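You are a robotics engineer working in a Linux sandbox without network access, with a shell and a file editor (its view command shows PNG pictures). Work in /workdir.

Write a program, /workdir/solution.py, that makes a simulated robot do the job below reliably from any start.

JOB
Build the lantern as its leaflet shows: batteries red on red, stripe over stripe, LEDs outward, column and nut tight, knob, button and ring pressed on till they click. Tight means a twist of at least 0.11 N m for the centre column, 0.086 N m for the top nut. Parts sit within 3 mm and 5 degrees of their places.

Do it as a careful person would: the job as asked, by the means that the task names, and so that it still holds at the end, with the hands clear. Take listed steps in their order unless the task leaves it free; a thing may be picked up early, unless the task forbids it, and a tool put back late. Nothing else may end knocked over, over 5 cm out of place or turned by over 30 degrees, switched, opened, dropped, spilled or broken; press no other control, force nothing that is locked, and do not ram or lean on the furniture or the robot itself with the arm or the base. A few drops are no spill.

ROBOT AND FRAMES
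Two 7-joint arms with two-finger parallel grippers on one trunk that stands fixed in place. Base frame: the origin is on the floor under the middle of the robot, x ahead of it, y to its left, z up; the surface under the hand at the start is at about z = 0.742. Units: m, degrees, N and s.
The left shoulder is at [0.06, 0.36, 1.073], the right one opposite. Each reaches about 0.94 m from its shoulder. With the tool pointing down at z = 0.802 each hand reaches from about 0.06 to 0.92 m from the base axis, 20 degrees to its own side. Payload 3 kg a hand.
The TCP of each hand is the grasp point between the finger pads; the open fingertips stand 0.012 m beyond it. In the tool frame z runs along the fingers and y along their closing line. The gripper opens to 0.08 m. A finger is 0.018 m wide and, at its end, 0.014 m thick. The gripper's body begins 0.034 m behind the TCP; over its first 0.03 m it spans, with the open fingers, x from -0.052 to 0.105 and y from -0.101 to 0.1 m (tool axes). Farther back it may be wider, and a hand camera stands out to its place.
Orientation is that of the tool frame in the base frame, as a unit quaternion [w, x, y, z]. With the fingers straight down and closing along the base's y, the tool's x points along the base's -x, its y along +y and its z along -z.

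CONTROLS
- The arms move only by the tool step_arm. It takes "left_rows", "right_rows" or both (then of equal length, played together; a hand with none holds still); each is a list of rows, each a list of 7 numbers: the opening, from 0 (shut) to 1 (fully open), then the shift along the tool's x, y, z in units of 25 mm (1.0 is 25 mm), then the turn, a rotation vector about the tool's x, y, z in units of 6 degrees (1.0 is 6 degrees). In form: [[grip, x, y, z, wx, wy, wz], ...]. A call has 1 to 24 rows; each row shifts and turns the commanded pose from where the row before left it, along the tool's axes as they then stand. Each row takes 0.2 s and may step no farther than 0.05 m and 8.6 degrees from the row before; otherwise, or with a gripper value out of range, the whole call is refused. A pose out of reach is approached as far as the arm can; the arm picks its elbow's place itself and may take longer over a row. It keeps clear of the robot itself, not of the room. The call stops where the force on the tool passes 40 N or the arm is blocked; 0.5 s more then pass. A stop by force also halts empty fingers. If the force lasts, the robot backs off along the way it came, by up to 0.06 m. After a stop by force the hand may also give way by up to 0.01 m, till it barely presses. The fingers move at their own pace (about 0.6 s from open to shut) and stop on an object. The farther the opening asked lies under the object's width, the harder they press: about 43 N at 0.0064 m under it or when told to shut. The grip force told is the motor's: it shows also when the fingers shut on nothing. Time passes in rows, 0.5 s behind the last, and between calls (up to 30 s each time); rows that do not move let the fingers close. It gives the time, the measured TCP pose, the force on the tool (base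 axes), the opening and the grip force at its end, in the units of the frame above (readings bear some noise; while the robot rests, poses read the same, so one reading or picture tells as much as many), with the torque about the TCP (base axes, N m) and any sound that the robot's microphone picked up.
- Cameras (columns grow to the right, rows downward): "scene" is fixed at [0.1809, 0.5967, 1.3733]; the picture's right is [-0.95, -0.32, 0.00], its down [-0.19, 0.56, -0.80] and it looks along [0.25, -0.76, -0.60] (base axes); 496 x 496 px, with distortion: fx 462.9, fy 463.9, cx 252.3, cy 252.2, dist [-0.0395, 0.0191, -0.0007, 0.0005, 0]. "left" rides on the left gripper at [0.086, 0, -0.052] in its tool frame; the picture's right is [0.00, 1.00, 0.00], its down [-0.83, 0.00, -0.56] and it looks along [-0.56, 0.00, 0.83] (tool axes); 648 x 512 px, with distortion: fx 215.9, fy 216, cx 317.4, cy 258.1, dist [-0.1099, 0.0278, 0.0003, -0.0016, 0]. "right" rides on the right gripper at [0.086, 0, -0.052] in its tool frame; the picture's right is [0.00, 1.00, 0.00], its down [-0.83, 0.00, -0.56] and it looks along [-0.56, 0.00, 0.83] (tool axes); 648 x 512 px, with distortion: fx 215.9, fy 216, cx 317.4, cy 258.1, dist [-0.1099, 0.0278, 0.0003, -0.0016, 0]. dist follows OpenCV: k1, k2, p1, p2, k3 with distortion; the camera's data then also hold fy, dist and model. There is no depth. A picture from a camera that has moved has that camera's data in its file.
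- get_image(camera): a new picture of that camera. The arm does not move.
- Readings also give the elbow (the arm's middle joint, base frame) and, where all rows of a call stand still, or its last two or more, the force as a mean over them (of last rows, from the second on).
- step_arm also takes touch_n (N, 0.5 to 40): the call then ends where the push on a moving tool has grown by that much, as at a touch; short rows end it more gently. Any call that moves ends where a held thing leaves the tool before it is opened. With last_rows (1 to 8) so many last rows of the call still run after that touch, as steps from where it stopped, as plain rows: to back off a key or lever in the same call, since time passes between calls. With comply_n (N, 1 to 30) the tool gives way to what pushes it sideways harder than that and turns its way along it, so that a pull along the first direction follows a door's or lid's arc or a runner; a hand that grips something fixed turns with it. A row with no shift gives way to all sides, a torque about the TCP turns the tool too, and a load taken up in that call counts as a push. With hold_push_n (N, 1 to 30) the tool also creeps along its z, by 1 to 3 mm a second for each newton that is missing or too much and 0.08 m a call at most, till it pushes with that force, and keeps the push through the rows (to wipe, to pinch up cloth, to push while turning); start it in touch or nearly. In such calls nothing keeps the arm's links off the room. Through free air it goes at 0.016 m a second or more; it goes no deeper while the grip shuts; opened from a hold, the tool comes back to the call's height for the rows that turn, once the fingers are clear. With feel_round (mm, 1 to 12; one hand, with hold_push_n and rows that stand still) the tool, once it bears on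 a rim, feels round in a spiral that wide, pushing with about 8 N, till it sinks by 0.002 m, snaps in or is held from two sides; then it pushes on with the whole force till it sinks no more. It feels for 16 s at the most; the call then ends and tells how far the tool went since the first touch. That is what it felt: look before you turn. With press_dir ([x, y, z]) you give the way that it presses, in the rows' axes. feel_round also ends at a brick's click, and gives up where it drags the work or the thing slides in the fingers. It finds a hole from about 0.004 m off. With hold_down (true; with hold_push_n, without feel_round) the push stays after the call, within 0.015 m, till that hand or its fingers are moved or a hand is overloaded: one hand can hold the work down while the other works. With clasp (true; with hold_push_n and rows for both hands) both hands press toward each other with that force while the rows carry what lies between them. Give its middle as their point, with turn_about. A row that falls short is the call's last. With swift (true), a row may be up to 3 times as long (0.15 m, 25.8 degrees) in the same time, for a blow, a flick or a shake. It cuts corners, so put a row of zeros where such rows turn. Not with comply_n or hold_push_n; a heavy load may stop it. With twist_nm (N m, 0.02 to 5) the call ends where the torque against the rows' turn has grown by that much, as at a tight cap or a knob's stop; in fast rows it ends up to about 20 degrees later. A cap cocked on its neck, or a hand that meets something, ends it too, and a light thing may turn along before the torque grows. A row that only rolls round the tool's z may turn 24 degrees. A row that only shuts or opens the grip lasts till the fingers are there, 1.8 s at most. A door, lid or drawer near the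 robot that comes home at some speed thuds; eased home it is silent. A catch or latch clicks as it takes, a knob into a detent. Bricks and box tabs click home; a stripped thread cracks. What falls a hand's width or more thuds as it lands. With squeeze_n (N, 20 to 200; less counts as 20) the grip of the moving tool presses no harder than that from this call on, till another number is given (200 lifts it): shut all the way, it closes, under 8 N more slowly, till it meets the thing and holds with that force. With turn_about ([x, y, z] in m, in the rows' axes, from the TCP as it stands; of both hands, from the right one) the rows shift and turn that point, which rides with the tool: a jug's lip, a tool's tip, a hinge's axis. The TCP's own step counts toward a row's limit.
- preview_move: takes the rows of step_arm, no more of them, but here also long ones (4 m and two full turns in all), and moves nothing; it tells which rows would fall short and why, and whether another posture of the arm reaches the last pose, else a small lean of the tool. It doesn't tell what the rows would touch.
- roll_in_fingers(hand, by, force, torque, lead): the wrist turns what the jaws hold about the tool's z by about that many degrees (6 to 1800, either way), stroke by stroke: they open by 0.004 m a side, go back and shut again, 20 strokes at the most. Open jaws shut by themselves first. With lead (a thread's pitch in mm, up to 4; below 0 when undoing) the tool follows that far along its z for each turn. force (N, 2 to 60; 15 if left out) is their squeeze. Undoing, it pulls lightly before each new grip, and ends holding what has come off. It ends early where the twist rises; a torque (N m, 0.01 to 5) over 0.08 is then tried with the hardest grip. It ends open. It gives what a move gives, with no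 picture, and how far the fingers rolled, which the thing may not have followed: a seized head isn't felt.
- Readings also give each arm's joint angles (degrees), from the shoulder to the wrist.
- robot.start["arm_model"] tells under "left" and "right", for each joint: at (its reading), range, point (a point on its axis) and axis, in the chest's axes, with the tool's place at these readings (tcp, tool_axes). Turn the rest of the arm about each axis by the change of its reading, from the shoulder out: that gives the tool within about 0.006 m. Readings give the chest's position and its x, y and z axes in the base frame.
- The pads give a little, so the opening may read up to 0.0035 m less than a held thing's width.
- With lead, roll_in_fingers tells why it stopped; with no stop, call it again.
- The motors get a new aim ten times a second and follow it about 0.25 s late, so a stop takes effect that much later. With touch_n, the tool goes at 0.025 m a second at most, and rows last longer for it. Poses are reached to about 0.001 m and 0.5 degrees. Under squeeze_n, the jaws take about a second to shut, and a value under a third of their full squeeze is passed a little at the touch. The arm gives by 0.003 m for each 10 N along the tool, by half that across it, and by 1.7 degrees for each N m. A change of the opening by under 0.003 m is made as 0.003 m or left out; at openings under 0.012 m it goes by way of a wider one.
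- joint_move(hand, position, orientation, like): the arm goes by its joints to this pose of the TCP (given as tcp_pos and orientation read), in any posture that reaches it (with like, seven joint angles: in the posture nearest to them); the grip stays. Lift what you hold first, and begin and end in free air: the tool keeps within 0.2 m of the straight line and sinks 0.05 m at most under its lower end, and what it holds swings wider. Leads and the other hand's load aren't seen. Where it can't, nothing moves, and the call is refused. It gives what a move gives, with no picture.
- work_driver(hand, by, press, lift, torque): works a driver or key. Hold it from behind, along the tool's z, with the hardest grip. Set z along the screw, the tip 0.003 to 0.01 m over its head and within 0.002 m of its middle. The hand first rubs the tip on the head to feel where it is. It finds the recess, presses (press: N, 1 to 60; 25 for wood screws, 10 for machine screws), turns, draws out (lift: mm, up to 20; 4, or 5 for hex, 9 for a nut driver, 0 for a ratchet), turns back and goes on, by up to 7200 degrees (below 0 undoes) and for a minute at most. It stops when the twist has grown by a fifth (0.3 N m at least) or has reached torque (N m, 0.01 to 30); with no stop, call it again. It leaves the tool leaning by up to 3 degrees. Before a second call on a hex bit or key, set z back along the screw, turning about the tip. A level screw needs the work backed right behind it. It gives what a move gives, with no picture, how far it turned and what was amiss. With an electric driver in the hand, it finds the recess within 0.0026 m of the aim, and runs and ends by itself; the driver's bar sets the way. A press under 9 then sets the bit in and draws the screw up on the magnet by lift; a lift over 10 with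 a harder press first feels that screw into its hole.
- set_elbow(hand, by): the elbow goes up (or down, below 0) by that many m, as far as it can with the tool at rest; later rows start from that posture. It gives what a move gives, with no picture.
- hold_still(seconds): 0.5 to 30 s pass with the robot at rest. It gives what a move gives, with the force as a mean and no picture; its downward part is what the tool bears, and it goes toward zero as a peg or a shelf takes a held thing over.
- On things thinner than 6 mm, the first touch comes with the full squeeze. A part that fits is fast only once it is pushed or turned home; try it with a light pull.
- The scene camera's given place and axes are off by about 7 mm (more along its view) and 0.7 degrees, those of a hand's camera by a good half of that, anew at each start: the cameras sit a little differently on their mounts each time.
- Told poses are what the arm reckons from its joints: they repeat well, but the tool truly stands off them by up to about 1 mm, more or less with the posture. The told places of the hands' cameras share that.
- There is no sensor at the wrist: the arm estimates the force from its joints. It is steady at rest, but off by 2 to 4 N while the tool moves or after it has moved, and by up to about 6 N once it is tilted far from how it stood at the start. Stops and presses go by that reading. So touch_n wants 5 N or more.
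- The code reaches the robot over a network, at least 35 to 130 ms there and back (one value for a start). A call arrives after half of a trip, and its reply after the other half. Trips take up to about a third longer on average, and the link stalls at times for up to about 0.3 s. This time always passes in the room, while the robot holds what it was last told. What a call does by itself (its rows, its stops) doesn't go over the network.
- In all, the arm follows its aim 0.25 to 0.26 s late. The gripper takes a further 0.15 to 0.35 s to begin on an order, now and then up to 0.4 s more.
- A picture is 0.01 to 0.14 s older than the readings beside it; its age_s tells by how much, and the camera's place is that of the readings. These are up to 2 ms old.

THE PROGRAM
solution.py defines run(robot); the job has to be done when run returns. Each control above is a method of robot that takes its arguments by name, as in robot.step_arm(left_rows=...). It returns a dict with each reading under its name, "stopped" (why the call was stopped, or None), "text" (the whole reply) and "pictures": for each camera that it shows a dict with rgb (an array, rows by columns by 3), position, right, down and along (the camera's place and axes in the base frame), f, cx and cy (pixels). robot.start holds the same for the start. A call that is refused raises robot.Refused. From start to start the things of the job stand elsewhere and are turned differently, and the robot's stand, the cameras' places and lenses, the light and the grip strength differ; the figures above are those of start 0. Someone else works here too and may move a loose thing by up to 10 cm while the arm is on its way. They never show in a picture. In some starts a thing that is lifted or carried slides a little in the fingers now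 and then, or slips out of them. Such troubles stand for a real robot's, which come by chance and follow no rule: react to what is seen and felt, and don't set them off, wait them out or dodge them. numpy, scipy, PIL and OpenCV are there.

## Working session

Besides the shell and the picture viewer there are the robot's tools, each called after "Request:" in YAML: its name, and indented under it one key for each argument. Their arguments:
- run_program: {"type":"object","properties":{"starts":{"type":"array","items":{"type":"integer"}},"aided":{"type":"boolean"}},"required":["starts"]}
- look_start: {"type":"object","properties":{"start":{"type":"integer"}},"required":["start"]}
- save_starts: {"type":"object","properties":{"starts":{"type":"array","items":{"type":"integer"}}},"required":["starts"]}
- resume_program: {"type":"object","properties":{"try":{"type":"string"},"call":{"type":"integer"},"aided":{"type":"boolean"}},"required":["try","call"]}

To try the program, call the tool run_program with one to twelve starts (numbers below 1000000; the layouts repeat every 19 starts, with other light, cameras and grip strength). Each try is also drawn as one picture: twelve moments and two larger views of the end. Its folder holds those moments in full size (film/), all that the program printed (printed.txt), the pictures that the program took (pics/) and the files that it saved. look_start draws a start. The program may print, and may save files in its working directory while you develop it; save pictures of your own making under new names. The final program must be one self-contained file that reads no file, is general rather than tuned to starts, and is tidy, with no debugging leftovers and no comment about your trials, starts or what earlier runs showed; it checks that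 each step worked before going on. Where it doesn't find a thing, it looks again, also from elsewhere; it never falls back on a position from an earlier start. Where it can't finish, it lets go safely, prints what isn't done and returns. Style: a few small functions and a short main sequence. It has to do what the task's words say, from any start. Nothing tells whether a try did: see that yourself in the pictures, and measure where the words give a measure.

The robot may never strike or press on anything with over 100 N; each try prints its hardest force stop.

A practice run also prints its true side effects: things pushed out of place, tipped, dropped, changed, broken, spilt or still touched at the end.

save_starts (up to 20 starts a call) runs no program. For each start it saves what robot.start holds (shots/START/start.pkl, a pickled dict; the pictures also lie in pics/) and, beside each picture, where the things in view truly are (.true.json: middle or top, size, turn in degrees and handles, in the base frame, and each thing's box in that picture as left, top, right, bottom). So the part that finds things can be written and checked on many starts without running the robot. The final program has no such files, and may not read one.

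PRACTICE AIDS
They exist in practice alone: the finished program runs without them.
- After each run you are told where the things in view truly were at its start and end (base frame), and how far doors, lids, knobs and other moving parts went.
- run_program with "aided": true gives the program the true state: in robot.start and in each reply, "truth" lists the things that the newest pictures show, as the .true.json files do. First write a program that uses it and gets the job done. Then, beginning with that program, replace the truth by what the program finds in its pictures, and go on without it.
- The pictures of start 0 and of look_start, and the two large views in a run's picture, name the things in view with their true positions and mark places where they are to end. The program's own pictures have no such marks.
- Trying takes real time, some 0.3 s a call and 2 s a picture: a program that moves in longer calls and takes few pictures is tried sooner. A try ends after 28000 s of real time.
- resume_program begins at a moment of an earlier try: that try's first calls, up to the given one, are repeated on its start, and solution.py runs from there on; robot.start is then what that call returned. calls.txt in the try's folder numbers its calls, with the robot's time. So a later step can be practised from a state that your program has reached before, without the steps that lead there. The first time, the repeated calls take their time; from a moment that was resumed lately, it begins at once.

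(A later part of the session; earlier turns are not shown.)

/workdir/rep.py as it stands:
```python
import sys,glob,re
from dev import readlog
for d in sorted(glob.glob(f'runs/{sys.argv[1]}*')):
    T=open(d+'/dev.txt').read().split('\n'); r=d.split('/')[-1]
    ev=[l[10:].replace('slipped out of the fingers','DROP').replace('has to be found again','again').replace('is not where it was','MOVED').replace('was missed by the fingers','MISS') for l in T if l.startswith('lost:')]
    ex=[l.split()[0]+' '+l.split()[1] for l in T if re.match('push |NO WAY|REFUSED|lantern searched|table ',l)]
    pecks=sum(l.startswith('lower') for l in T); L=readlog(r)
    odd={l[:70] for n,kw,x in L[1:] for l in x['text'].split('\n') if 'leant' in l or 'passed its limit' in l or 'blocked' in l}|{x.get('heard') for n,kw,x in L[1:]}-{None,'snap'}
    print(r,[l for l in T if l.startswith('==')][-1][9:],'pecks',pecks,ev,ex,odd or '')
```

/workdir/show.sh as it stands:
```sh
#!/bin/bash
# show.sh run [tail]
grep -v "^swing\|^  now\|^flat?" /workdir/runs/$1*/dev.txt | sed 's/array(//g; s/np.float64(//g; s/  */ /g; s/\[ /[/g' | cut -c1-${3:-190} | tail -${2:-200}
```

Request:
run_program:
  starts: [60,61,63,65,66,67,68,69,70,71]
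  aided: true

```text
start 60: the program ran to its end; ended at 1558 s after 606 calls; force stops 1, the hardest at 40 N; side effects: none; picture: runs/040_start60/film.png
truly, at the start (base frame, m): lantern base middle [0.537, -0.002, 0.752], turned -94.0 degrees; battery middle [0.6, 0.294, 0.759], turned -109.0 degrees; battery middle [0.394, 0.366, 0.759], turned -92.0 degrees; lantern deck middle [0.403, 0.192, 0.768], turned 103.0 degrees; led board middle [0.541, 0.368, 0.783], turned -90.0 degrees; led board middle [0.539, 0.326, 0.783], turned -90.0 degrees; led board middle [0.539, 0.284, 0.783], turned -90.0 degrees; led board middle [0.539, 0.242, 0.783], turned -90.0 degrees; guard rod middle [0.565, -0.11, 0.794], turned -90.0 degrees; guard rod middle [0.565, -0.152, 0.794], turned -90.0 degrees; guard rod middle [0.565, -0.194, 0.794], turned -90.0 degrees; guard rod middle [0.565, -0.236, 0.794], turned -90.0 degrees; board retainer middle [0.455, -0.24, 0.749], turned -167.0 degrees; clear globe middle [0.478, -0.136, 0.788], turned 70.0 degrees; lantern hood middle [0.306, -0.376, 0.756], turned 146.0 degrees; dimmer knob middle [0.293, -0.139, 0.749], turned 123.0 degrees
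truly, at the end (base frame, m): lantern base middle [0.501, 0.038, 0.752], turned -95.0 degrees; lantern deck middle [0.501, 0.038, 0.778], turned -95.0 degrees; guard rod middle [0.468, 0.011, 0.834], turned 175.0 degrees; clear globe middle [0.502, 0.039, 0.834], turned 79.0 degrees; lantern hood middle [0.501, 0.038, 0.887], turned -175.0 degrees; dimmer knob middle [0.461, 0.042, 0.795], turned 178.0 degrees; centre column middle [0.501, 0.038, 0.837], turned -76.0 degrees; top nut middle [0.501, 0.038, 0.907], turned -156.0 degrees; hanging ring middle [0.501, 0.038, 0.94], turned -95.0 degrees
ALL DONE

start 61: the program ran to its end; ended at 1708 s after 601 calls; force stops 0; side effects: none; picture: runs/040_start61/film.png
truly, at the start (base frame, m): lantern base middle [0.608, -0.123, 0.752], turned -2.0 degrees; battery middle [0.437, -0.282, 0.759], turned 40.0 degrees; battery middle [0.533, 0.234, 0.759], turned 112.0 degrees; lantern deck middle [0.415, 0.088, 0.768], turned -37.0 degrees; led board middle [0.591, 0.218, 0.783], turned -90.0 degrees; led board middle [0.589, 0.176, 0.783], turned -90.0 degrees; led board middle [0.589, 0.134, 0.783], turned -90.0 degrees; led board middle [0.589, 0.092, 0.783], turned -90.0 degrees; guard rod middle [0.615, -0.26, 0.794], turned -90.0 degrees; guard rod middle [0.615, -0.302, 0.794], turned -90.0 degrees; guard rod middle [0.615, -0.344, 0.794], turned -90.0 degrees; guard rod middle [0.615, -0.386, 0.794], turned -90.0 degrees; board retainer middle [0.509, -0.209, 0.749], turned 6.0 degrees; clear globe middle [0.347, -0.197, 0.788], turned 22.0 degrees; lantern hood middle [0.507, -0.543, 0.756], turned 102.0 degrees; dimmer knob middle [0.498, -0.278, 0.749], turned 103.0 degrees
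truly, at the end (base frame, m): lantern base middle [0.522, -0.084, 0.752], turned -11.0 degrees; lantern deck middle [0.523, -0.084, 0.778], turned -11.0 degrees; guard rod middle [0.498, -0.048, 0.834], turned -56.0 degrees; guard rod middle [0.486, -0.108, 0.834], turned 34.0 degrees; clear globe middle [0.522, -0.084, 0.834], turned 40.0 degrees; lantern hood middle [0.522, -0.084, 0.887], turned 180.0 degrees; dimmer knob middle [0.515, -0.123, 0.795], turned 137.0 degrees; switch button middle [0.53, -0.044, 0.795], turned -112.0 degrees; centre column middle [0.522, -0.084, 0.837], turned -78.0 degrees; top nut middle [0.522, -0.084, 0.907], turned -63.0 degrees; hanging ring middle [0.522, -0.084, 0.94], turned -12.0 degrees
ALL DONE

start 63: the program ran to its end; ended at 1586 s after 647 calls; force stops 0; side effects: none; picture: runs/040_start63/film.png
truly, at the start (base frame, m): lantern base middle [0.568, 0.074, 0.752], turned 123.0 degrees; battery middle [0.319, 0.088, 0.759], turned -118.0 degrees; battery middle [0.442, 0.045, 0.759], turned 8.0 degrees; lantern deck middle [0.343, 0.33, 0.768], turned -24.0 degrees; led board middle [0.541, 0.368, 0.783], turned -90.0 degrees; led board middle [0.539, 0.326, 0.783], turned -90.0 degrees; led board middle [0.539, 0.284, 0.783], turned -90.0 degrees; led board middle [0.539, 0.242, 0.783], turned -90.0 degrees; guard rod middle [0.565, -0.11, 0.794], turned -90.0 degrees; guard rod middle [0.565, -0.152, 0.794], turned -90.0 degrees; guard rod middle [0.565, -0.194, 0.794], turned -90.0 degrees; guard rod middle [0.565, -0.236, 0.794], turned -90.0 degrees; board retainer middle [0.496, -0.054, 0.749], turned 85.0 degrees; clear globe middle [0.392, -0.16, 0.788], turned -157.0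 degrees; lantern hood middle [0.339, -0.334, 0.756], turned 37.0 degrees; dimmer knob middle [0.436, 0.097, 0.749], turned 47.0 degrees
truly, at the end (base frame, m): lantern base middle [0.564, 0.072, 0.752], turned 115.0 degrees; lantern deck middle [0.564, 0.071, 0.778], turned 115.0 degrees; led board middle [0.576, 0.077, 0.827], turned 115.0 degrees; led board middle [0.552, 0.066, 0.827], turned -65.0 degrees; led board middle [0.558, 0.085, 0.827], turned -155.0 degrees; guard rod middle [0.523, 0.086, 0.834], turned -20.0 degrees; guard rod middle [0.549, 0.03, 0.834], turned -110.0 degrees; guard rod middle [0.605, 0.056, 0.834], turned -20.0 degrees; guard rod middle [0.579, 0.112, 0.834], turned -35.0 degrees; board retainer middle [0.564, 0.072, 0.863], turned 126.0 degrees; clear globe middle [0.564, 0.071, 0.834], turned -125.0 degrees; lantern hood middle [0.564, 0.072, 0.887], turned 77.0 degrees; dimmer knob middle [0.6, 0.088, 0.795], turned 71.0 degrees; switch button middle [0.528, 0.054, 0.795], turned -159.0 degrees; centre column middle [0.564, 0.072, 0.837], turned -87.0 degrees; top nut middle [0.564, 0.072, 0.907], turned 106.0 degrees
ALL DONE

start 65: the program ran to its end; ended at 2405 s after 921 calls; force stops 0; side effects: none; picture: runs/040_start65/film.png
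truly, at the start (base frame, m): lantern base middle [0.421, -0.291, 0.752], turned -173.0 degrees; battery middle [0.581, 0.196, 0.759], turned -86.0 degrees; battery middle [0.597, -0.089, 0.759], turned 43.0 degrees; lantern deck middle [0.425, 0.178, 0.768], turned 161.0 degrees; led board middle [0.541, 0.168, 0.783], turned -90.0 degrees; led board middle [0.539, 0.126, 0.783], turned -90.0 degrees; led board middle [0.539, 0.084, 0.783], turned -90.0 degrees; led board middle [0.539, 0.042, 0.783], turned -90.0 degrees; guard rod middle [0.565, -0.31, 0.794], turned -90.0 degrees; guard rod middle [0.565, -0.352, 0.794], turned -90.0 degrees; guard rod middle [0.565, -0.394, 0.794], turned -90.0 degrees; guard rod middle [0.565, -0.436, 0.794], turned -90.0 degrees; board retainer middle [0.301, -0.329, 0.749], turned -176.0 degrees; clear globe middle [0.419, -0.443, 0.788], turned -66.0 degrees; lantern hood middle [0.294, -0.455, 0.756], turned 104.0 degrees; dimmer knob middle [0.463, 0.058, 0.749], turned -23.0 degrees
truly, at the end (base frame, m): lantern base middle [0.379, -0.058, 0.752], turned 177.0 degrees; lantern deck middle [0.379, -0.059, 0.778], turned 177.0 degrees; clear globe middle [0.38, -0.059, 0.834], turned -34.0 degrees; lantern hood middle [0.379, -0.058, 0.887], turned 174.0 degrees; switch button middle [0.377, -0.099, 0.795], turned 62.0 degrees; centre column middle [0.379, -0.058, 0.837], turned -41.0 degrees; top nut middle [0.379, -0.058, 0.907], turned -146.0 degrees; hanging ring middle [0.379, -0.058, 0.94], turned -4.0 degrees
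ALL DONE

start 66: the program ran to its end; ended at 392 s after 187 calls; force stops 2, the hardest at 55 N; side effects: none; picture: runs/040_start66/film.png
truly, at the start (base frame, m): lantern base middle [0.608, -0.043, 0.752], turned -124.0 degrees; battery middle [0.427, 0.146, 0.759], turned 112.0 degrees; battery middle [0.692, 0.321, 0.759], turned 127.0 degrees; lantern deck middle [0.542, 0.314, 0.768], turned -85.0 degrees; led board middle [0.641, 0.318, 0.783], turned -90.0 degrees; led board middle [0.639, 0.276, 0.783], turned -90.0 degrees; led board middle [0.639, 0.234, 0.783], turned -90.0 degrees; led board middle [0.639, 0.192, 0.783], turned -90.0 degrees; guard rod middle [0.665, -0.16, 0.794], turned -90.0 degrees; guard rod middle [0.665, -0.202, 0.794], turned -90.0 degrees; guard rod middle [0.665, -0.244, 0.794], turned -90.0 degrees; guard rod middle [0.665, -0.286, 0.794], turned -90.0 degrees; board retainer middle [0.405, -0.38, 0.749], turned -22.0 degrees; clear globe middle [0.758, -0.375, 0.788], turned -141.0 degrees; lantern hood middle [0.53, -0.299, 0.756], turned -60.0 degrees; dimmer knob middle [0.701, -0.214, 0.749], turned -146.0 degrees
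truly, at the end (base frame, m): lantern base middle [0.501, -0.001, 0.752], turned -120.0 degrees; lantern deck middle [0.501, -0.001, 0.778], turned -120.0 degrees; led board middle [0.641, 0.318, 0.783], turned -90.0 degrees; led board middle [0.639, 0.276, 0.783], turned -90.0 degrees; led board middle [0.639, 0.234, 0.783], turned -90.0 degrees; led board middle [0.639, 0.192, 0.783], turned -90.0 degrees; guard rod middle [0.665, -0.16, 0.794], turned -90.0 degrees; guard rod middle [0.665, -0.202, 0.794], turned -90.0 degrees; guard rod middle [0.665, -0.244, 0.794], turned -90.0 degrees; guard rod middle [0.665, -0.286, 0.794], turned -90.0 degrees; board retainer middle [0.405, -0.38, 0.749], turned -22.0 degrees; clear globe middle [0.758, -0.375, 0.788], turned -141.0 degrees; lantern hood middle [0.53, -0.299, 0.756], turned -60.0 degrees; dimmer knob middle [0.701, -0.214, 0.749], turned -146.0 degrees; switch button middle [0.536, -0.021, 0.795], turned 52.0 degrees; centre column middle [0.665, -0.332, 0.836], turned -90.0 degrees
FAILED knob at call 186
Traceback (most recent call last):
  File "solution.py", line 1544, in bring
    k = fetch(bench, kind, targets, snug, 0.25 if attempt < 5 else 0.05)
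  File "solution.py", line 1532, in fetch
    raise Trouble(f"no hand can get at the {kind}")
<run_path>.Trouble: no hand can get at the knob

start 67: the program ran to its end; ended at 1549 s after 610 calls; force stops 0; side effects: none; picture: runs/040_start67/film.png
truly, at the start (base frame, m): lantern base middle [0.592, -0.05, 0.752], turned 108.0 degrees; battery middle [0.438, 0.316, 0.759], turned 100.0 degrees; battery middle [0.69, 0.023, 0.759], turned -109.0 degrees; lantern deck middle [0.471, 0.199, 0.768], turned -23.0 degrees; led board middle [0.641, 0.268, 0.783], turned -90.0 degrees; led board middle [0.639, 0.226, 0.783], turned -90.0 degrees; led board middle [0.639, 0.184, 0.783], turned -90.0 degrees; led board middle [0.639, 0.142, 0.783], turned -90.0 degrees; guard rod middle [0.665, -0.21, 0.794], turned -90.0 degrees; guard rod middle [0.665, -0.252, 0.794], turned -90.0 degrees; guard rod middle [0.665, -0.294, 0.794], turned -90.0 degrees; guard rod middle [0.665, -0.336, 0.794], turned -90.0 degrees; board retainer middle [0.521, -0.347, 0.749], turned 38.0 degrees; clear globe middle [0.755, -0.392, 0.788], turned -173.0 degrees; lantern hood middle [0.412, -0.481, 0.756], turned -98.0 degrees; dimmer knob middle [0.726, 0.206, 0.749], turned 174.0 degrees
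truly, at the end (base frame, m): lantern base middle [0.482, -0.002, 0.752], turned 115.0 degrees; lantern deck middle [0.481, -0.002, 0.778], turned 115.0 degrees; led board middle [0.495, 0.005, 0.827], turned 115.0 degrees; led board middle [0.469, -0.007, 0.827], turned -65.0 degrees; led board middle [0.476, 0.01, 0.827], turned -155.0 degrees; guard rod middle [0.44, 0.013, 0.834], turned -20.0 degrees; guard rod middle [0.466, -0.043, 0.834], turned 50.0 degrees; guard rod middle [0.522, -0.017, 0.834], turned 160.0 degrees; guard rod middle [0.496, 0.039, 0.834], turned -20.0 degrees; board retainer middle [0.482, -0.002, 0.863], turned 77.0 degrees; clear globe middle [0.481, -0.003, 0.834], turned -137.0 degrees; lantern hood middle [0.482, -0.002, 0.887], turned -46.0 degrees; dimmer knob middle [0.518, 0.015, 0.795], turned 19.0 degrees; switch button middle [0.445, -0.019, 0.795], turned -120.0 degrees; centre column middle [0.482, -0.002, 0.837], turned -58.0 degrees; top nut middle [0.482, -0.002, 0.907], turned -87.0 degrees
ALL DONE

start 68: the program ran to its end; ended at 1815 s after 723 calls; force stops 0; side effects: none; picture: runs/040_start68/film.png
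truly, at the start (base frame, m): lantern base middle [0.496, -0.038, 0.752], turned -136.0 degrees; battery middle [0.595, 0.114, 0.759], turned 111.0 degrees; battery middle [0.65, 0.341, 0.759], turned 1.0 degrees; lantern deck middle [0.415, 0.344, 0.768], turned -157.0 degrees; led board middle [0.591, 0.368, 0.783], turned -90.0 degrees; led board middle [0.589, 0.326, 0.783], turned -90.0 degrees; led board middle [0.589, 0.284, 0.783], turned -90.0 degrees; led board middle [0.589, 0.242, 0.783], turned -90.0 degrees; guard rod middle [0.615, -0.11, 0.794], turned -90.0 degrees; guard rod middle [0.615, -0.152, 0.794], turned -90.0 degrees; guard rod middle [0.615, -0.194, 0.794], turned -90.0 degrees; guard rod middle [0.615, -0.236, 0.794], turned -90.0 degrees; board retainer middle [0.339, -0.23, 0.749], turned -111.0 degrees; clear globe middle [0.438, -0.187, 0.788], turned 94.0 degrees; lantern hood middle [0.433, -0.356, 0.756], turned 87.0 degrees; dimmer knob middle [0.374, -0.148, 0.749], turned -176.0 degrees
truly, at the end (base frame, m): lantern base middle [0.46, 0.038, 0.752], turned -153.0 degrees; lantern deck middle [0.461, 0.038, 0.778], turned -154.0 degrees; guard rod middle [0.447, -0.004, 0.834], turned -109.0 degrees; guard rod middle [0.502, 0.024, 0.834], turned -18.0 degrees; guard rod middle [0.474, 0.079, 0.834], turned -108.0 degrees; guard rod middle [0.419, 0.052, 0.834], turned 57.0 degrees; board retainer middle [0.46, 0.037, 0.863], turned -146.0 degrees; clear globe middle [0.46, 0.037, 0.834], turned 121.0 degrees; lantern hood middle [0.461, 0.037, 0.887], turned 131.0 degrees; dimmer knob middle [0.443, 0.074, 0.795], turned 151.0 degrees; switch button middle [0.478, 0.002, 0.795], turned -144.0 degrees; centre column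 middle [0.46, 0.038, 0.837], turned -67.0 degrees; top nut middle [0.46, 0.038, 0.907], turned -7.0 degrees; hanging ring middle [0.46, 0.038, 0.94], turned 26.0 degrees
ALL DONE

start 69: the program ran to its end; ended at 1561 s after 616 calls; force stops 0; side effects: none; picture: runs/040_start69/film.png
truly, at the start (base frame, m): lantern base middle [0.383, -0.009, 0.752], turned -70.0 degrees; battery middle [0.513, -0.011, 0.759], turned -4.0 degrees; battery middle [0.59, 0.079, 0.759], turned 51.0 degrees; lantern deck middle [0.357, 0.164, 0.768], turned -92.0 degrees; led board middle [0.541, 0.218, 0.783], turned -90.0 degrees; led board middle [0.539, 0.176, 0.783], turned -90.0 degrees; led board middle [0.539, 0.134, 0.783], turned -90.0 degrees; led board middle [0.539, 0.092, 0.783], turned -90.0 degrees; guard rod middle [0.565, -0.26, 0.794], turned -90.0 degrees; guard rod middle [0.565, -0.302, 0.794], turned -90.0 degrees; guard rod middle [0.565, -0.344, 0.794], turned -90.0 degrees; guard rod middle [0.565, -0.386, 0.794], turned -90.0 degrees; board retainer middle [0.358, -0.335, 0.749], turned -8.0 degrees; clear globe middle [0.707, -0.425, 0.788], turned -82.0 degrees; lantern hood middle [0.499, -0.155, 0.756], turned 166.0 degrees; dimmer knob middle [0.52, -0.285, 0.749], turned -135.0 degrees
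truly, at the end (base frame, m): lantern base middle [0.386, -0.01, 0.752], turned -93.0 degrees; lantern deck middle [0.387, -0.011, 0.778], turned -93.0 degrees; led board middle [0.399, -0.011, 0.827], turned 87.0 degrees; led board middle [0.387, 0.002, 0.827], turned 177.0 degrees; led board middle [0.372, -0.01, 0.827], turned -94.0 degrees; guard rod middle [0.416, -0.043, 0.834], turned 132.0 degrees; guard rod middle [0.419, 0.019, 0.834], turned -138.0 degrees; guard rod middle [0.354, -0.04, 0.834], turned 132.0 degrees; guard rod middle [0.357, 0.022, 0.834], turned 132.0 degrees; board retainer middle [0.386, -0.01, 0.863], turned 7.0 degrees; clear globe middle [0.386, -0.01, 0.834], turned -36.0 degrees; lantern hood middle [0.387, -0.01, 0.887], turned 174.0 degrees; dimmer knob middle [0.347, -0.008, 0.795], turned 42.0 degrees; switch button middle [0.426, -0.013, 0.795], turned 126.0 degrees; centre column middle [0.386, -0.01, 0.837], turned -58.0 degrees; top nut middle [0.386, -0.01, 0.907], turned -155.0 degrees
ALL DONE

start 70: the program ran to its end; ended at 1673 s after 767 calls; force stops 0; side effects: none; picture: runs/040_start70/film.png
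truly, at the start (base frame, m): lantern base middle [0.58, -0.054, 0.752], turned 89.0 degrees; battery middle [0.565, 0.155, 0.759], turned 63.0 degrees; battery middle [0.552, 0.065, 0.759], turned 151.0 degrees; lantern deck middle [0.436, 0.031, 0.768], turned 163.0 degrees; led board middle [0.641, 0.268, 0.783], turned -90.0 degrees; led board middle [0.639, 0.226, 0.783], turned -90.0 degrees; led board middle [0.639, 0.184, 0.783], turned -90.0 degrees; led board middle [0.639, 0.142, 0.783], turned -90.0 degrees; guard rod middle [0.665, -0.21, 0.794], turned -90.0 degrees; guard rod middle [0.665, -0.252, 0.794], turned -90.0 degrees; guard rod middle [0.665, -0.294, 0.794], turned -90.0 degrees; guard rod middle [0.665, -0.336, 0.794], turned -90.0 degrees; board retainer middle [0.708, -0.115, 0.749], turned 86.0 degrees; clear globe middle [0.419, -0.155, 0.788], turned -64.0 degrees; lantern hood middle [0.575, -0.303, 0.756], turned -97.0 degrees; dimmer knob middle [0.617, 0.024, 0.749], turned 102.0 degrees
truly, at the end (base frame, m): lantern base middle [0.581, -0.055, 0.752], turned 86.0 degrees; lantern deck middle [0.581, -0.055, 0.778], turned 86.0 degrees; led board middle [0.596, -0.056, 0.827], turned 86.0 degrees; led board middle [0.566, -0.054, 0.827], turned -94.0 degrees; led board middle [0.582, -0.042, 0.827], turned 176.0 degrees; guard rod middle [0.552, -0.022, 0.834], turned -49.0 degrees; guard rod middle [0.548, -0.084, 0.834], turned 41.0 degrees; guard rod middle [0.609, -0.088, 0.834], turned 130.0 degrees; guard rod middle [0.665, -0.336, 0.794], turned -91.0 degrees; board retainer middle [0.581, -0.055, 0.863], turned 65.0 degrees; clear globe middle [0.581, -0.055, 0.834], turned -53.0 degrees; lantern hood middle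 [0.575, -0.303, 0.756], turned -97.0 degrees; dimmer knob middle [0.621, -0.058, 0.795], turned -127.0 degrees; switch button middle [0.541, -0.052, 0.795], turned -167.0 degrees; centre column middle [0.581, -0.055, 0.837], turned -68.0 degrees; top nut middle [0.559, -0.164, 0.748], turned -2.0 degrees
FAILED rod at call 766
Traceback (most recent call last):
  File "solution.py", line 1590, in put
    bring(bench, kind, places, snug)
    ~~~~~^^^^^^^^^^^^^^^^^^^^^^^^^^^
  File "solution.py", line 1557, in bring
    raise Trouble(f"the {kind} could not be brought")
<run_path>.Trouble: the rod could not be brought

start 71: the program ran to its end; ended at 1234 s after 543 calls; force stops 0; side effects: none; picture: runs/040_start71/film.png
truly, at the start (base frame, m): lantern base middle [0.505, -0.177, 0.752], turned 4.0 degrees; battery middle [0.668, -0.054, 0.759], turned -106.0 degrees; battery middle [0.389, -0.152, 0.759], turned -160.0 degrees; lantern deck middle [0.358, 0.157, 0.768], turned 120.0 degrees; led board middle [0.591, 0.218, 0.783], turned -90.0 degrees; led board middle [0.589, 0.176, 0.783], turned -90.0 degrees; led board middle [0.589, 0.134, 0.783], turned -90.0 degrees; led board middle [0.589, 0.092, 0.783], turned -90.0 degrees; guard rod middle [0.615, -0.26, 0.794], turned -90.0 degrees; guard rod middle [0.615, -0.302, 0.794], turned -90.0 degrees; guard rod middle [0.615, -0.344, 0.794], turned -90.0 degrees; guard rod middle [0.615, -0.386, 0.794], turned -90.0 degrees; board retainer middle [0.617, -0.182, 0.749], turned -35.0 degrees; clear globe middle [0.784, -0.437, 0.788], turned 129.0 degrees; lantern hood middle [0.409, -0.467, 0.756], turned -10.0 degrees; dimmer knob middle [0.723, 0.155, 0.749], turned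 -163.0 degrees
truly, at the end (base frame, m): lantern base middle [0.42, 0.002, 0.752], turned -6.0 degrees; lantern deck middle [0.42, 0.002, 0.778], turned -6.0 degrees; led board middle [0.433, 0.001, 0.827], turned 84.0 degrees; led board middle [0.422, 0.015, 0.827], turned 174.0 degrees; led board middle [0.419, -0.011, 0.827], turned -6.0 degrees; led board middle [0.405, 0.004, 0.827], turned -96.0 degrees; guard rod middle [0.455, 0.029, 0.834], turned -140.0 degrees; guard rod middle [0.393, 0.036, 0.834], turned -51.0 degrees; guard rod middle [0.386, -0.026, 0.834], turned -66.0 degrees; guard rod middle [0.615, -0.386, 0.794], turned -89.0 degrees; board retainer middle [0.421, 0.002, 0.863], turned 58.0 degrees; clear globe middle [0.421, 0.002, 0.834], turned 140.0 degrees; lantern hood middle [0.409, -0.467, 0.756], turned -10.0 degrees; dimmer knob middle [0.416, -0.038, 0.795], turned 146.0 degrees; switch button middle [0.425, 0.041, 0.795], turned 165.0 degrees; centre column middle [0.42, 0.002, 0.837], turned -62.0 degrees
FAILED rod at call 542
Traceback (most recent call last):
  File "solution.py", line 1544, in bring
    k = fetch(bench, kind, targets, snug, 0.25 if attempt < 5 else 0.05)
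  File "solution.py", line 1532, in fetch
    raise Trouble(f"no hand can get at the {kind}")
<run_path>.Trouble: no hand can get at the rod
```

```bash
cd /workdir; python3 rep.py 040 | cut -c1-330; for s in 70 71; do echo "--- $s"; ./show.sh 040_start$s 900 170 | sed -n '/state rod 3/,$p' | grep -v "cannot follow" | head -12; done; ./show.sh 040_start66 900 170 | sed -n '/state deck/,$p' | grep -v "cannot follow" | head -30
```

```text
040_start60 ring 2 call 603 t 1552 cpu 42 pecks 23 ['button MOVED', 'ring again'] ['table base', 'push ring', 'table ring'] {'stopped in row 6 (right hand): the force on the tool passed its limit '}
040_start61 ring 2 call 598 t 1701 cpu 44 pecks 20 ['ring again'] ['table base', 'table ring'] 
040_start63 ring 2 call 644 t 1580 cpu 43 pecks 24 ['knob MOVED', 'ring DROP', 'ring again'] ['table knob', 'table ring'] 
040_start65 ring 2 call 918 t 2398 cpu 140 pecks 34 ['globe DROP', 'rod 4 DROP', 'hood again', 'hood again', 'hood again', 'hood again', 'hood again', 'ring DROP', 'ring again', 'ring again'] ['table base', 'table knob', 'push hood', 'push hood', 'push hood', 'push hood', 'push hood', 'table nut', 'push ring', 'push ring', 'tabl
040_start66 failed call 187 t 362 cpu 84 pecks 6 ['knob MOVED', 'knob MISS'] ['table base', 'NO WAY', 'push knob'] {'stopped in row 2 (right hand): the force on the tool passed its limit ', 'stopped in row 1 (right hand): the force on the tool passed its limit '}
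040_start67 ring 2 call 607 t 1543 cpu 29 pecks 25 ['button MISS'] ['table base', 'table battery', 'table knob'] 
040_start68 ring 2 call 720 t 1810 cpu 38 pecks 35 ['ring again'] ['table base', 'table battery', 'table battery', 'table knob', 'table knob', 'table nut', 'table ring'] 
040_start69 ring 2 call 613 t 1556 cpu 48 pecks 27 ['battery 2 DROP', 'hood MISS'] ['table battery', 'table battery', 'table knob'] 
040_start70 failed call 767 t 1668 cpu 130 pecks 19 ['button DROP', 'button again', 'board 3 DROP', 'rod 4 DROP', 'rod 4 MISS', 'rod 4 MISS', 'rod 4 MISS', 'rod 4 MISS', 'rod 4 MISS', 'rod 4 MISS', 'rod 4 MISS', 'rod 4 MISS', 'rod 4 MISS', 'rod 4 MISS', 'rod 4 MISS', 'rod 4 MISS', 'rod 4 MISS', 'rod 4 MISS', 'rod 4 MISS'] ['tabl
040_start71 failed call 543 t 1221 cpu 62 pecks 15 ['board 2 DROP', 'rod 3 DROP', 'rod 4 DROP', 'rod 3 again', 'rod 4 again'] ['table base', 'table rod', 'push rod', 'push rod'] {'thud'}
--- 70
== state rod 3 call 484 t 1093 cpu 38
plan rod 4 1.09 False
see rod 4 [0.97 -1.59] 0.91
gripped rod 4 right 6.0 [666.6 -336.6 832.5 0.18 -179.89 -0. ] [10.5 30.4 -8.4 114.5 7.2 35.8 -2.7] 1104.0
SHORT [0.08 0.7 6.9 -0. 0. -0. ] [11.1 25.5 -9. 114.7 6. 40.3 -1.8] stopped in row 6 (right hand): the held thing left the tool; the commanded pose is now the measured on
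LOST rod 4 [666.5 -335.9 875.6 0.18 -179.89 -0. ] 0.0 1105.4
lost: the rod 4 slipped out of the fingers
look for rod 4 [0.67 -0.34] 3 0.24 ([665.96, -337.46, 775.24, -0.9 , -1.5 , -61.66]), [665.33, -336.3 , 820.72]), 2)
plan rod 4 1.09 False
gripped rod 4 right 0.0 [664.5 -335.5 860.1 2.34 179.63 -1.98] [5.1 26.5 -2.6 115.6 -0.2 37.5 4.4] 1140.3
lost: the rod 4 was missed by the fingers
look for rod 4 [0.67 -0.34] 3 0.24 ([666.24, -336.54, 774.4 , -0.13, -1.27, -12.02]), [665.25, -336.33, 819.89]), 1)
--- 71
== state rod 3 call 522 t 1174 cpu 43
plan rod 4 -0.88 False
shift rod 4 -1.0 None
push rod 4 ('right', [577.43, -492.99, 757.8 , 3.51, 177.4 , 28.1 ]), [1.19, 29.98, 0. ]))
floor [0.17 0.89 0.3 ] [1. -0.5 1.1]
pushed [0.67 30.39 1.9 ] [-0.7 -0.6 0.2] False
lost: the rod 4 has to be found again
look for rod 4 [0.59 -0.35] 3 0.3 ([590.05, -339.36, 745. , 69.09, -69.41, 69.09]), [589.84, -384.86, 745. ]), 90)
plan rod 4 -0.88 False
shift rod 4 -1.0 None
push rod 4 None
#542 pos [592.2 -351. 129.8] F [0.1 -1.5 0.5] T [0.04, 0.15, 0.0] w 0.0 18.2 
== state deck call 113 t 220 cpu 14
plan button 1.38 False
see button [0.46 -1.44] 0.96
gripped button left 13.0 [728.2 121.1 759.2 1.26 179.88 0.18] [32.2 54.7 -15.3 84.2 18. 43.3 9.2] 230.5
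lantern deck [0.24 0.27 -0.14] 0.95
lower button [0. 0.] True high -0.2 [0.41 -0.46] [0.4 1.3 0.7] [49.5 34.2 -10.6 113.4 11.1 33.3 1.4]
press button True [0.43 0.1 1.3 ] 
 pressed 15 [-3.4 3.5 14.7] [0.83 0.1 0. ] snap
SHORT [0.99 -0.53 7.1 -0.08 0.14 -0. ] [49.4 29. -10.9 114.5 8.9 37.2 2.8] None
 truth [('ern base', [501, -1], -120.0, 0, 0), ('h button', [535, -22], 52.0, 0, 46)] mine [500.03 -1.07 -119.72]
== state button call 139 t 262 cpu 14
plan knob 0.14 False
shift knob 4.56 ([0. , 0. , 14.68, -20.25, -153.82, -4.49]), 2.500000000000111))
see knob [3.61 1.82] 0.18
lost: the knob is not where it was
NO WAY [385. -421.8 991.8 53.45 -171.88 -0. ] [2.1 -34.2 -14. 163.2 -10.1 50.6 -37.5] [384.68 -421.92 992. -173.53 47.82 0. ]
look for knob [0.34 -0.41] 3 0.31 ([471.63, 17.79, 789.44, -2.62, -2.8 , -86.02]), [471.6 , 18.18, 795.93]), 3)
plan knob 1.32 False
gripped knob right 0.0 [479.6 14.3 814.3 73.45 -163.39 4.66] [28.6 28.1 12.9 122.5 -16.3 32.7 5.7] 332.5
lost: the knob was missed by the fingers
look for knob [0.47 0.02] 3 0.27 ([489.43, 40.49, 798.22, 74.59, -44.45, 99.06]), [492.4 , 34.99, 800.01]), 74)
plan knob -0.85 False
shift knob -1.0 None
push knob None
#186 pos [471.7 18.5 130.2] F [0.2 -0.2 0.5] T [0.15, -0.06, 0.03] w 0.0 18.6 
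== state failed call 187 t 362 cpu 84
```

```bash
cd /workdir && wc -l src/*.py && cat src/a_geom.py src/b_vision.py
```

```text
   73 src/a_geom.py
  187 src/b_vision.py
   90 src/c_parts.py
  230 src/d_arm.py
  147 src/e_find.py
  103 src/e_gfall.py
  207 src/f_bench.py
  229 src/g_grips.py
  283 src/g_handling.py
  163 src/h_steps.py
   15 src/i_main.py
 1727 total
import contextlib
import copy
import functools
import itertools
import time
from dataclasses import dataclass

import cv2
import numpy as np
from scipy import ndimage
from scipy.spatial.transform import Rotation

MM = 0.001


# ---------------------------------------------------------------- frames

def frame(pos=(0, 0, 0), yaw=0.0, pitch=0.0, roll=0.0):
    """A 4 x 4 pose; the turns (degrees) are about z, then the new y, then the new x."""
    T = np.eye(4)
    T[:3, :3] = Rotation.from_euler("ZYX", [yaw, pitch, roll], degrees=True).as_matrix()
    T[:3, 3] = pos
    return T


def twist(x):
    """The pose for a small shift x[:3] and a rotation vector x[3:]."""
    T = np.eye(4)
    T[:3, :3] = cv2.Rodrigues(np.array(x[3:6], float))[0]
    T[:3, 3] = x[:3]
    return T


def inv(T):
    return np.linalg.inv(T)


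def apply(T, points):
    return np.asarray(points) @ T[:3, :3].T + T[:3, 3]


def moved(T, shift):
    """T, shifted along the base axes."""
    T = T.copy()
    T[:3, 3] += shift
    return T


def nudged(T, x, about=(0, 0, 0)):
    """T, shifted by x[:3] and turned by x[3:] along the base axes, about one of its points."""
    pivot = frame(apply(T, about))
    return pivot @ twist(x) @ inv(pivot) @ T


def raised(T, height):
    return moved(T, (0, 0, height))


def yaw_of(T):
    return np.degrees(np.arctan2(T[1, 0], T[0, 0]))


def tilt_of(T):
    return np.degrees(np.arccos(np.clip(T[2, 2], -1, 1)))


def wrap(angle, period=360.0):
    return (angle + period / 2) % period - period / 2


def norm(v):
    return np.linalg.norm(v, axis=-1)

# ---------------------------------------------------------------- pictures and outline fitting

CAMERA = frame((0.0864, 0, -0.0512), 0, -34.21) @ frame(yaw=90)
# Weights of red, green, blue, of thin bright lines and of greyness, by which an outline stands out.
LIGHT, DARK, RIDGE = np.array([[.8, .2, 0, 0, 0], [-.3, -.3, -.4, 0, 0], [0, 0, 0, 2, 0]], np.float32)
GREEN, RED, BLUE = np.array([[0, 1, -1, 0, 0], [.35, -.35, 0, 0, 0], [0, 0, 1, 0, 0]], np.float32)
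WARM, YELLOW, GREY = np.array([[1, 0, -1, 0, 0], [.5, .5, -1, 0, 0], [0, 0, 0, 0, 1]], np.float32)


def cylinder(radius, z0, z1=None, x=0.0, y=0.0):
    """Corner points of an upright cylinder, or of a disc; sizes in mm."""
    a = np.linspace(0, 2 * np.pi, 40, endpoint=False)
    rims = [np.c_[x + radius * np.cos(a), y + radius * np.sin(a), np.full(40, z)] for z in (z0, z1) if z is not None]
    return np.vstack(rims) * MM


def block(sx, sy, z0, z1=None, x=0.0, y=0.0, corner=0.0):
    """Corner points of a block with rounded upright edges, or of a flat patch; sizes in mm."""
    a = np.radians(np.concatenate([90 * k + np.linspace(0, 90, 7 if corner else 1) for k in range(4)]))
    signs = np.repeat([[1, 1], [-1, 1], [-1, -1], [1, -1]], len(a) // 4, axis=0)
    xy = signs * [sx / 2 - corner, sy / 2 - corner] + corner * np.c_[np.cos(a), np.sin(a)] + [x, y]
    return np.vstack([np.c_[xy, np.full(len(xy), z)] for z in (z0, z1) if z is not None]) * MM


def sample(image, uv):
    uv = uv.astype(np.float32)
    return cv2.remap(image, uv[..., 0], uv[..., 1], cv2.INTER_NEAREST if image.dtype == np.uint8 else cv2.INTER_CUBIC)


class View:
    """A hand camera's picture, freed of lens distortion, with the tool pose at which it was taken."""

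    def __init__(self, picture, tool, width, mount):
        self.K = np.array([[picture["f"], 0, picture["cx"]], [0, picture["fy"], picture["cy"]], [0, 0, 1]])
        size = picture["rgb"].shape[1::-1]
        maps = cv2.initUndistortRectifyMap(self.K, np.array(picture["dist"], float), None, self.K, size, cv2.CV_32FC1)
        rgb = cv2.remap(picture["rgb"].astype(np.float32), *maps, cv2.INTER_CUBIC)
        lines = cv2.morphologyEx(cv2.GaussianBlur(rgb[..., 0], (0, 0), 0.8), cv2.MORPH_TOPHAT,
                                 cv2.getStructuringElement(cv2.MORPH_ELLIPSE, (9, 9)))
        smooth = cv2.GaussianBlur(rgb, (0, 0), 0.6)
        grey = cv2.morphologyEx(-100 * np.ptp(smooth, axis=2) / (smooth.max(2) + 10), cv2.MORPH_OPEN, np.ones((3, 3)))
        self.image, self.layers = np.dstack([rgb, lines, grey]), {}
        self.tool, self.width, self.mount = tool, width, mount

    @property
    def camera(self):
        return self.tool @ self.mount

    def pixels(self, points):
        """Pixels of points that are given in the camera's frame."""
        return points[..., :2] / np.maximum(points[..., 2:], 1e-3) * self.K.diagonal()[:2] + self.K[:2, 2]

    def project(self, points):
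        return self.pixels(apply(inv(self.camera), points))

    def layer(self, colour):
        if tuple(colour) not in self.layers:
            self.layers[tuple(colour)] = self.image @ colour
        return self.layers[tuple(colour)]

    def open_pixels(self, covers=()):
        """A mask of what is hidden neither by the hand nor by convex covers, given by their corners."""
        mask = np.zeros(self.image.shape[:2], np.uint8)
        mask[4:-4, 4:-4] = 1
        half = self.width / 2 / MM
        hand = [block(44, 200, -34, -40)]
        for side in (1, -1):
            hand += [block(17.6, 14.2, -5.8, 10, y=side * (half + 7.1)),
                     np.vstack([block(17.6, 6, -5.8, y=side * (half + 11.5)), block(21, 26, -34, y=side * (half + 13)),
                                block(21, 12, -20, y=side * (half + 20))])]
        for corners in [apply(self.tool, piece) for piece in hand] + list(covers):
            hull = cv2.convexHull(self.project(corners).round().astype(np.int32))
            cv2.fillConvexPoly(mask, hull, 0)
        return cv2.erode(mask, np.ones((3, 3), np.uint8))


def outline(view, corners, to_camera, spacing=2.0):
    """Points along the outline of a convex piece, their pixels, and the outward normals there."""
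    uv = view.pixels(apply(to_camera, corners))
    a = cv2.convexHull(uv.astype(np.float32), returnPoints=False).ravel()
    b = np.roll(a, -1)
    length = norm(uv[b] - uv[a]) + 1e-9
    ends = np.cumsum(length)
    count = int(np.clip(ends[-1] / spacing, 12, 250))
    at = (np.arange(count) + 0.5) * ends[-1] / count
    k = np.searchsorted(ends, at)
    t = ((ends[k] - at) / length[k])[:, None]
    points = t * corners[a[k]] + (1 - t) * corners[b[k]]
    along = (uv[b[k]] - uv[a[k]]) / length[k, None]
    return points, view.pixels(apply(to_camera, points)), np.c_[along[:, 1], -along[:, 0]]


def faces_away(corners, to_camera):
    """Whether a piece is a flat patch that is seen from behind."""
    normal = np.cross(corners[1] - corners[0], corners[-1] - corners[0])
    flat = np.abs((corners - corners[0]) @ normal).max() < 1e-6 * norm(normal)
    return flat and apply(to_camera, corners[0]) @ (to_camera[:3, :3] @ normal) > 0


def find_edges(view, pieces, to_camera, reach, mask=None):
    """Looks across each outline for the step in its colour: model points, edge pixels, normals, step sizes."""
    steps = np.arange(-reach - 1.5, reach + 1.51, 0.5)
    found = []
    for corners, colour in pieces:
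        points, uv, normal = outline(view, corners, to_camera)
        profile = sample(view.layer(colour), uv[:, None] + steps[None, :, None] * normal[:, None])
        slope = -ndimage.gaussian_filter1d(profile, 1.5, axis=1, order=1, mode="nearest") * 2
        k = np.argmax(slope[:, 2:-2] * (1 - 0.4 * (steps[2:-2] / (reach + 1)) ** 2), axis=1) + 2
        rows = np.arange(len(k))
        k = k - 1 + np.argmax([slope[rows, k + d] for d in (-1, 0, 1)], axis=0)
        before, peak, after = (slope[rows, k + d] for d in (-1, 0, 1))
        offset = steps[k] + 0.25 * (before - after) / np.minimum(before - 2 * peak + after, -1e-6)
        strength = np.where((peak >= before) & (peak >= after), peak, 0)
        keep = np.ones(len(k), bool) if mask is None else sample(mask, uv[None])[0] > 0
        keep &= not faces_away(corners, to_camera)
        edge = uv + np.clip(offset, -99, 99)[:, None] * normal
        found.append([column[keep] for column in (points, edge, normal, strength)])
    return [np.concatenate(column) for column in zip(*found)]


def fit(sightings, spread, reaches=(8, 4, 2.5, 2), weakest=2.5):
    """Fits parameters x, from zero and of the given spread, so that outlines lie on edges.

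    A sighting is (view, mask, pieces, place), where place(x) is the pieces' pose in the camera's frame.
    Returns x and, for each sighting, the share of its outline that is matched.
    """
    spread = np.array(spread, float)
    x = np.zeros(len(spread))
    for reach in reaches:
        edges = [find_edges(view, pieces, place(x * spread), reach, mask) for view, mask, pieces, place in sightings]
        trust = [np.clip(e[3] / weakest - 0.5, 0, 1.5) / 1.5 for e in edges]

        def misfit(x):
            return [((view.pixels(apply(place(x * spread), points)) - uv) * normal).sum(1)
                    for (view, _, _, place), (points, uv, normal, _) in zip(sightings, edges)]

        r = np.concatenate(misfit(x))
        J = np.array([(np.concatenate(misfit(x + 0.01 * e)) - r) / 0.01 for e in np.eye(len(x))]).T
        step = np.zeros(len(x))
        for scale in np.geomspace(reach, max(reach / 4, 0.5), 6):
            weight = np.concatenate(trust) / (1 + ((r + J @ step) / scale) ** 2) ** 2
            step = -np.linalg.solve(J.T @ (J * weight[:, None]) + np.eye(len(x)), J.T @ (weight * r) + x)
        x = x + step
    return x * spread, [float(np.sum(t * (np.abs(r) < 1.2)) / max(len(t), 10)) for t, r in zip(trust, misfit(x))]


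def fit_standing(views, pieces, pose, covers=(), shift=0.004, turn=0.1, **options):
    """The pose of a thing that has slid or turned a little on the table, and the share of its outline that is matched."""
    def placed(x):
        return nudged(pose, [x[0], x[1], 0, 0, 0, x[2]])

    sightings = [(v, v.open_pixels(covers), pieces, lambda x, c=inv(v.camera): c @ placed(x)) for v in views]
    x, shares = fit(sightings, [shift, shift, turn], **options)
    return placed(x), float(np.mean(shares))


def finger_pieces(width):
    half = width / 2 / MM
    return [piece for side in (1, -1) for piece in (
        (block(18.9, 8.8, -4.5, 9.8, x=-0.65, y=side * (half + 5.0)), DARK),
        (block(0.02, 5.05, -4.5, 10.0, x=8.8, y=side * (half + 11.92)), LIGHT))]


def mount_by_fingers(view):
    """A first guess of how a camera sits on its hand."""
    tries = []
    for dx, dy in itertools.product((-0.006, 0, 0.006), repeat=2):
        start = CAMERA @ frame((dx, dy, 0))
        x, shares = fit([(view, None, finger_pieces(view.width), lambda x: inv(start @ frame(x)))], [0.005] * 3,
                        reaches=(12, 8, 4, 2))
        tries.append((shares[0], start @ frame(x)))
    return max(tries, key=lambda t: t[0])[1]


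def calibrate(views, things):
    """How a camera truly sits on its hand, from the fingers and from things (pieces, pose) seen from several sides."""
    start = views[0].mount
    sightings = []
    for view in views:
        sightings.append((view, None, finger_pieces(view.width), lambda x: inv(start @ twist(x[:6]))))
        mask = view.open_pixels()
        for k, (pieces, pose) in enumerate(things):
            def place(x, tool=view.tool, pose=pose, k=6 + 3 * k):
                return inv(tool @ start @ twist(x[:6])) @ pose @ twist([x[k], x[k + 1], 0, 0, 0, x[k + 2]])
            sightings.append((view, mask, pieces, place))
    x, _ = fit(sightings, [0.004] * 3 + [0.007] * 3 + [0.004, 0.004, 0.05] * len(things), reaches=(8, 4, 2.5, 2))
    return start @ twist(x[:6])
```

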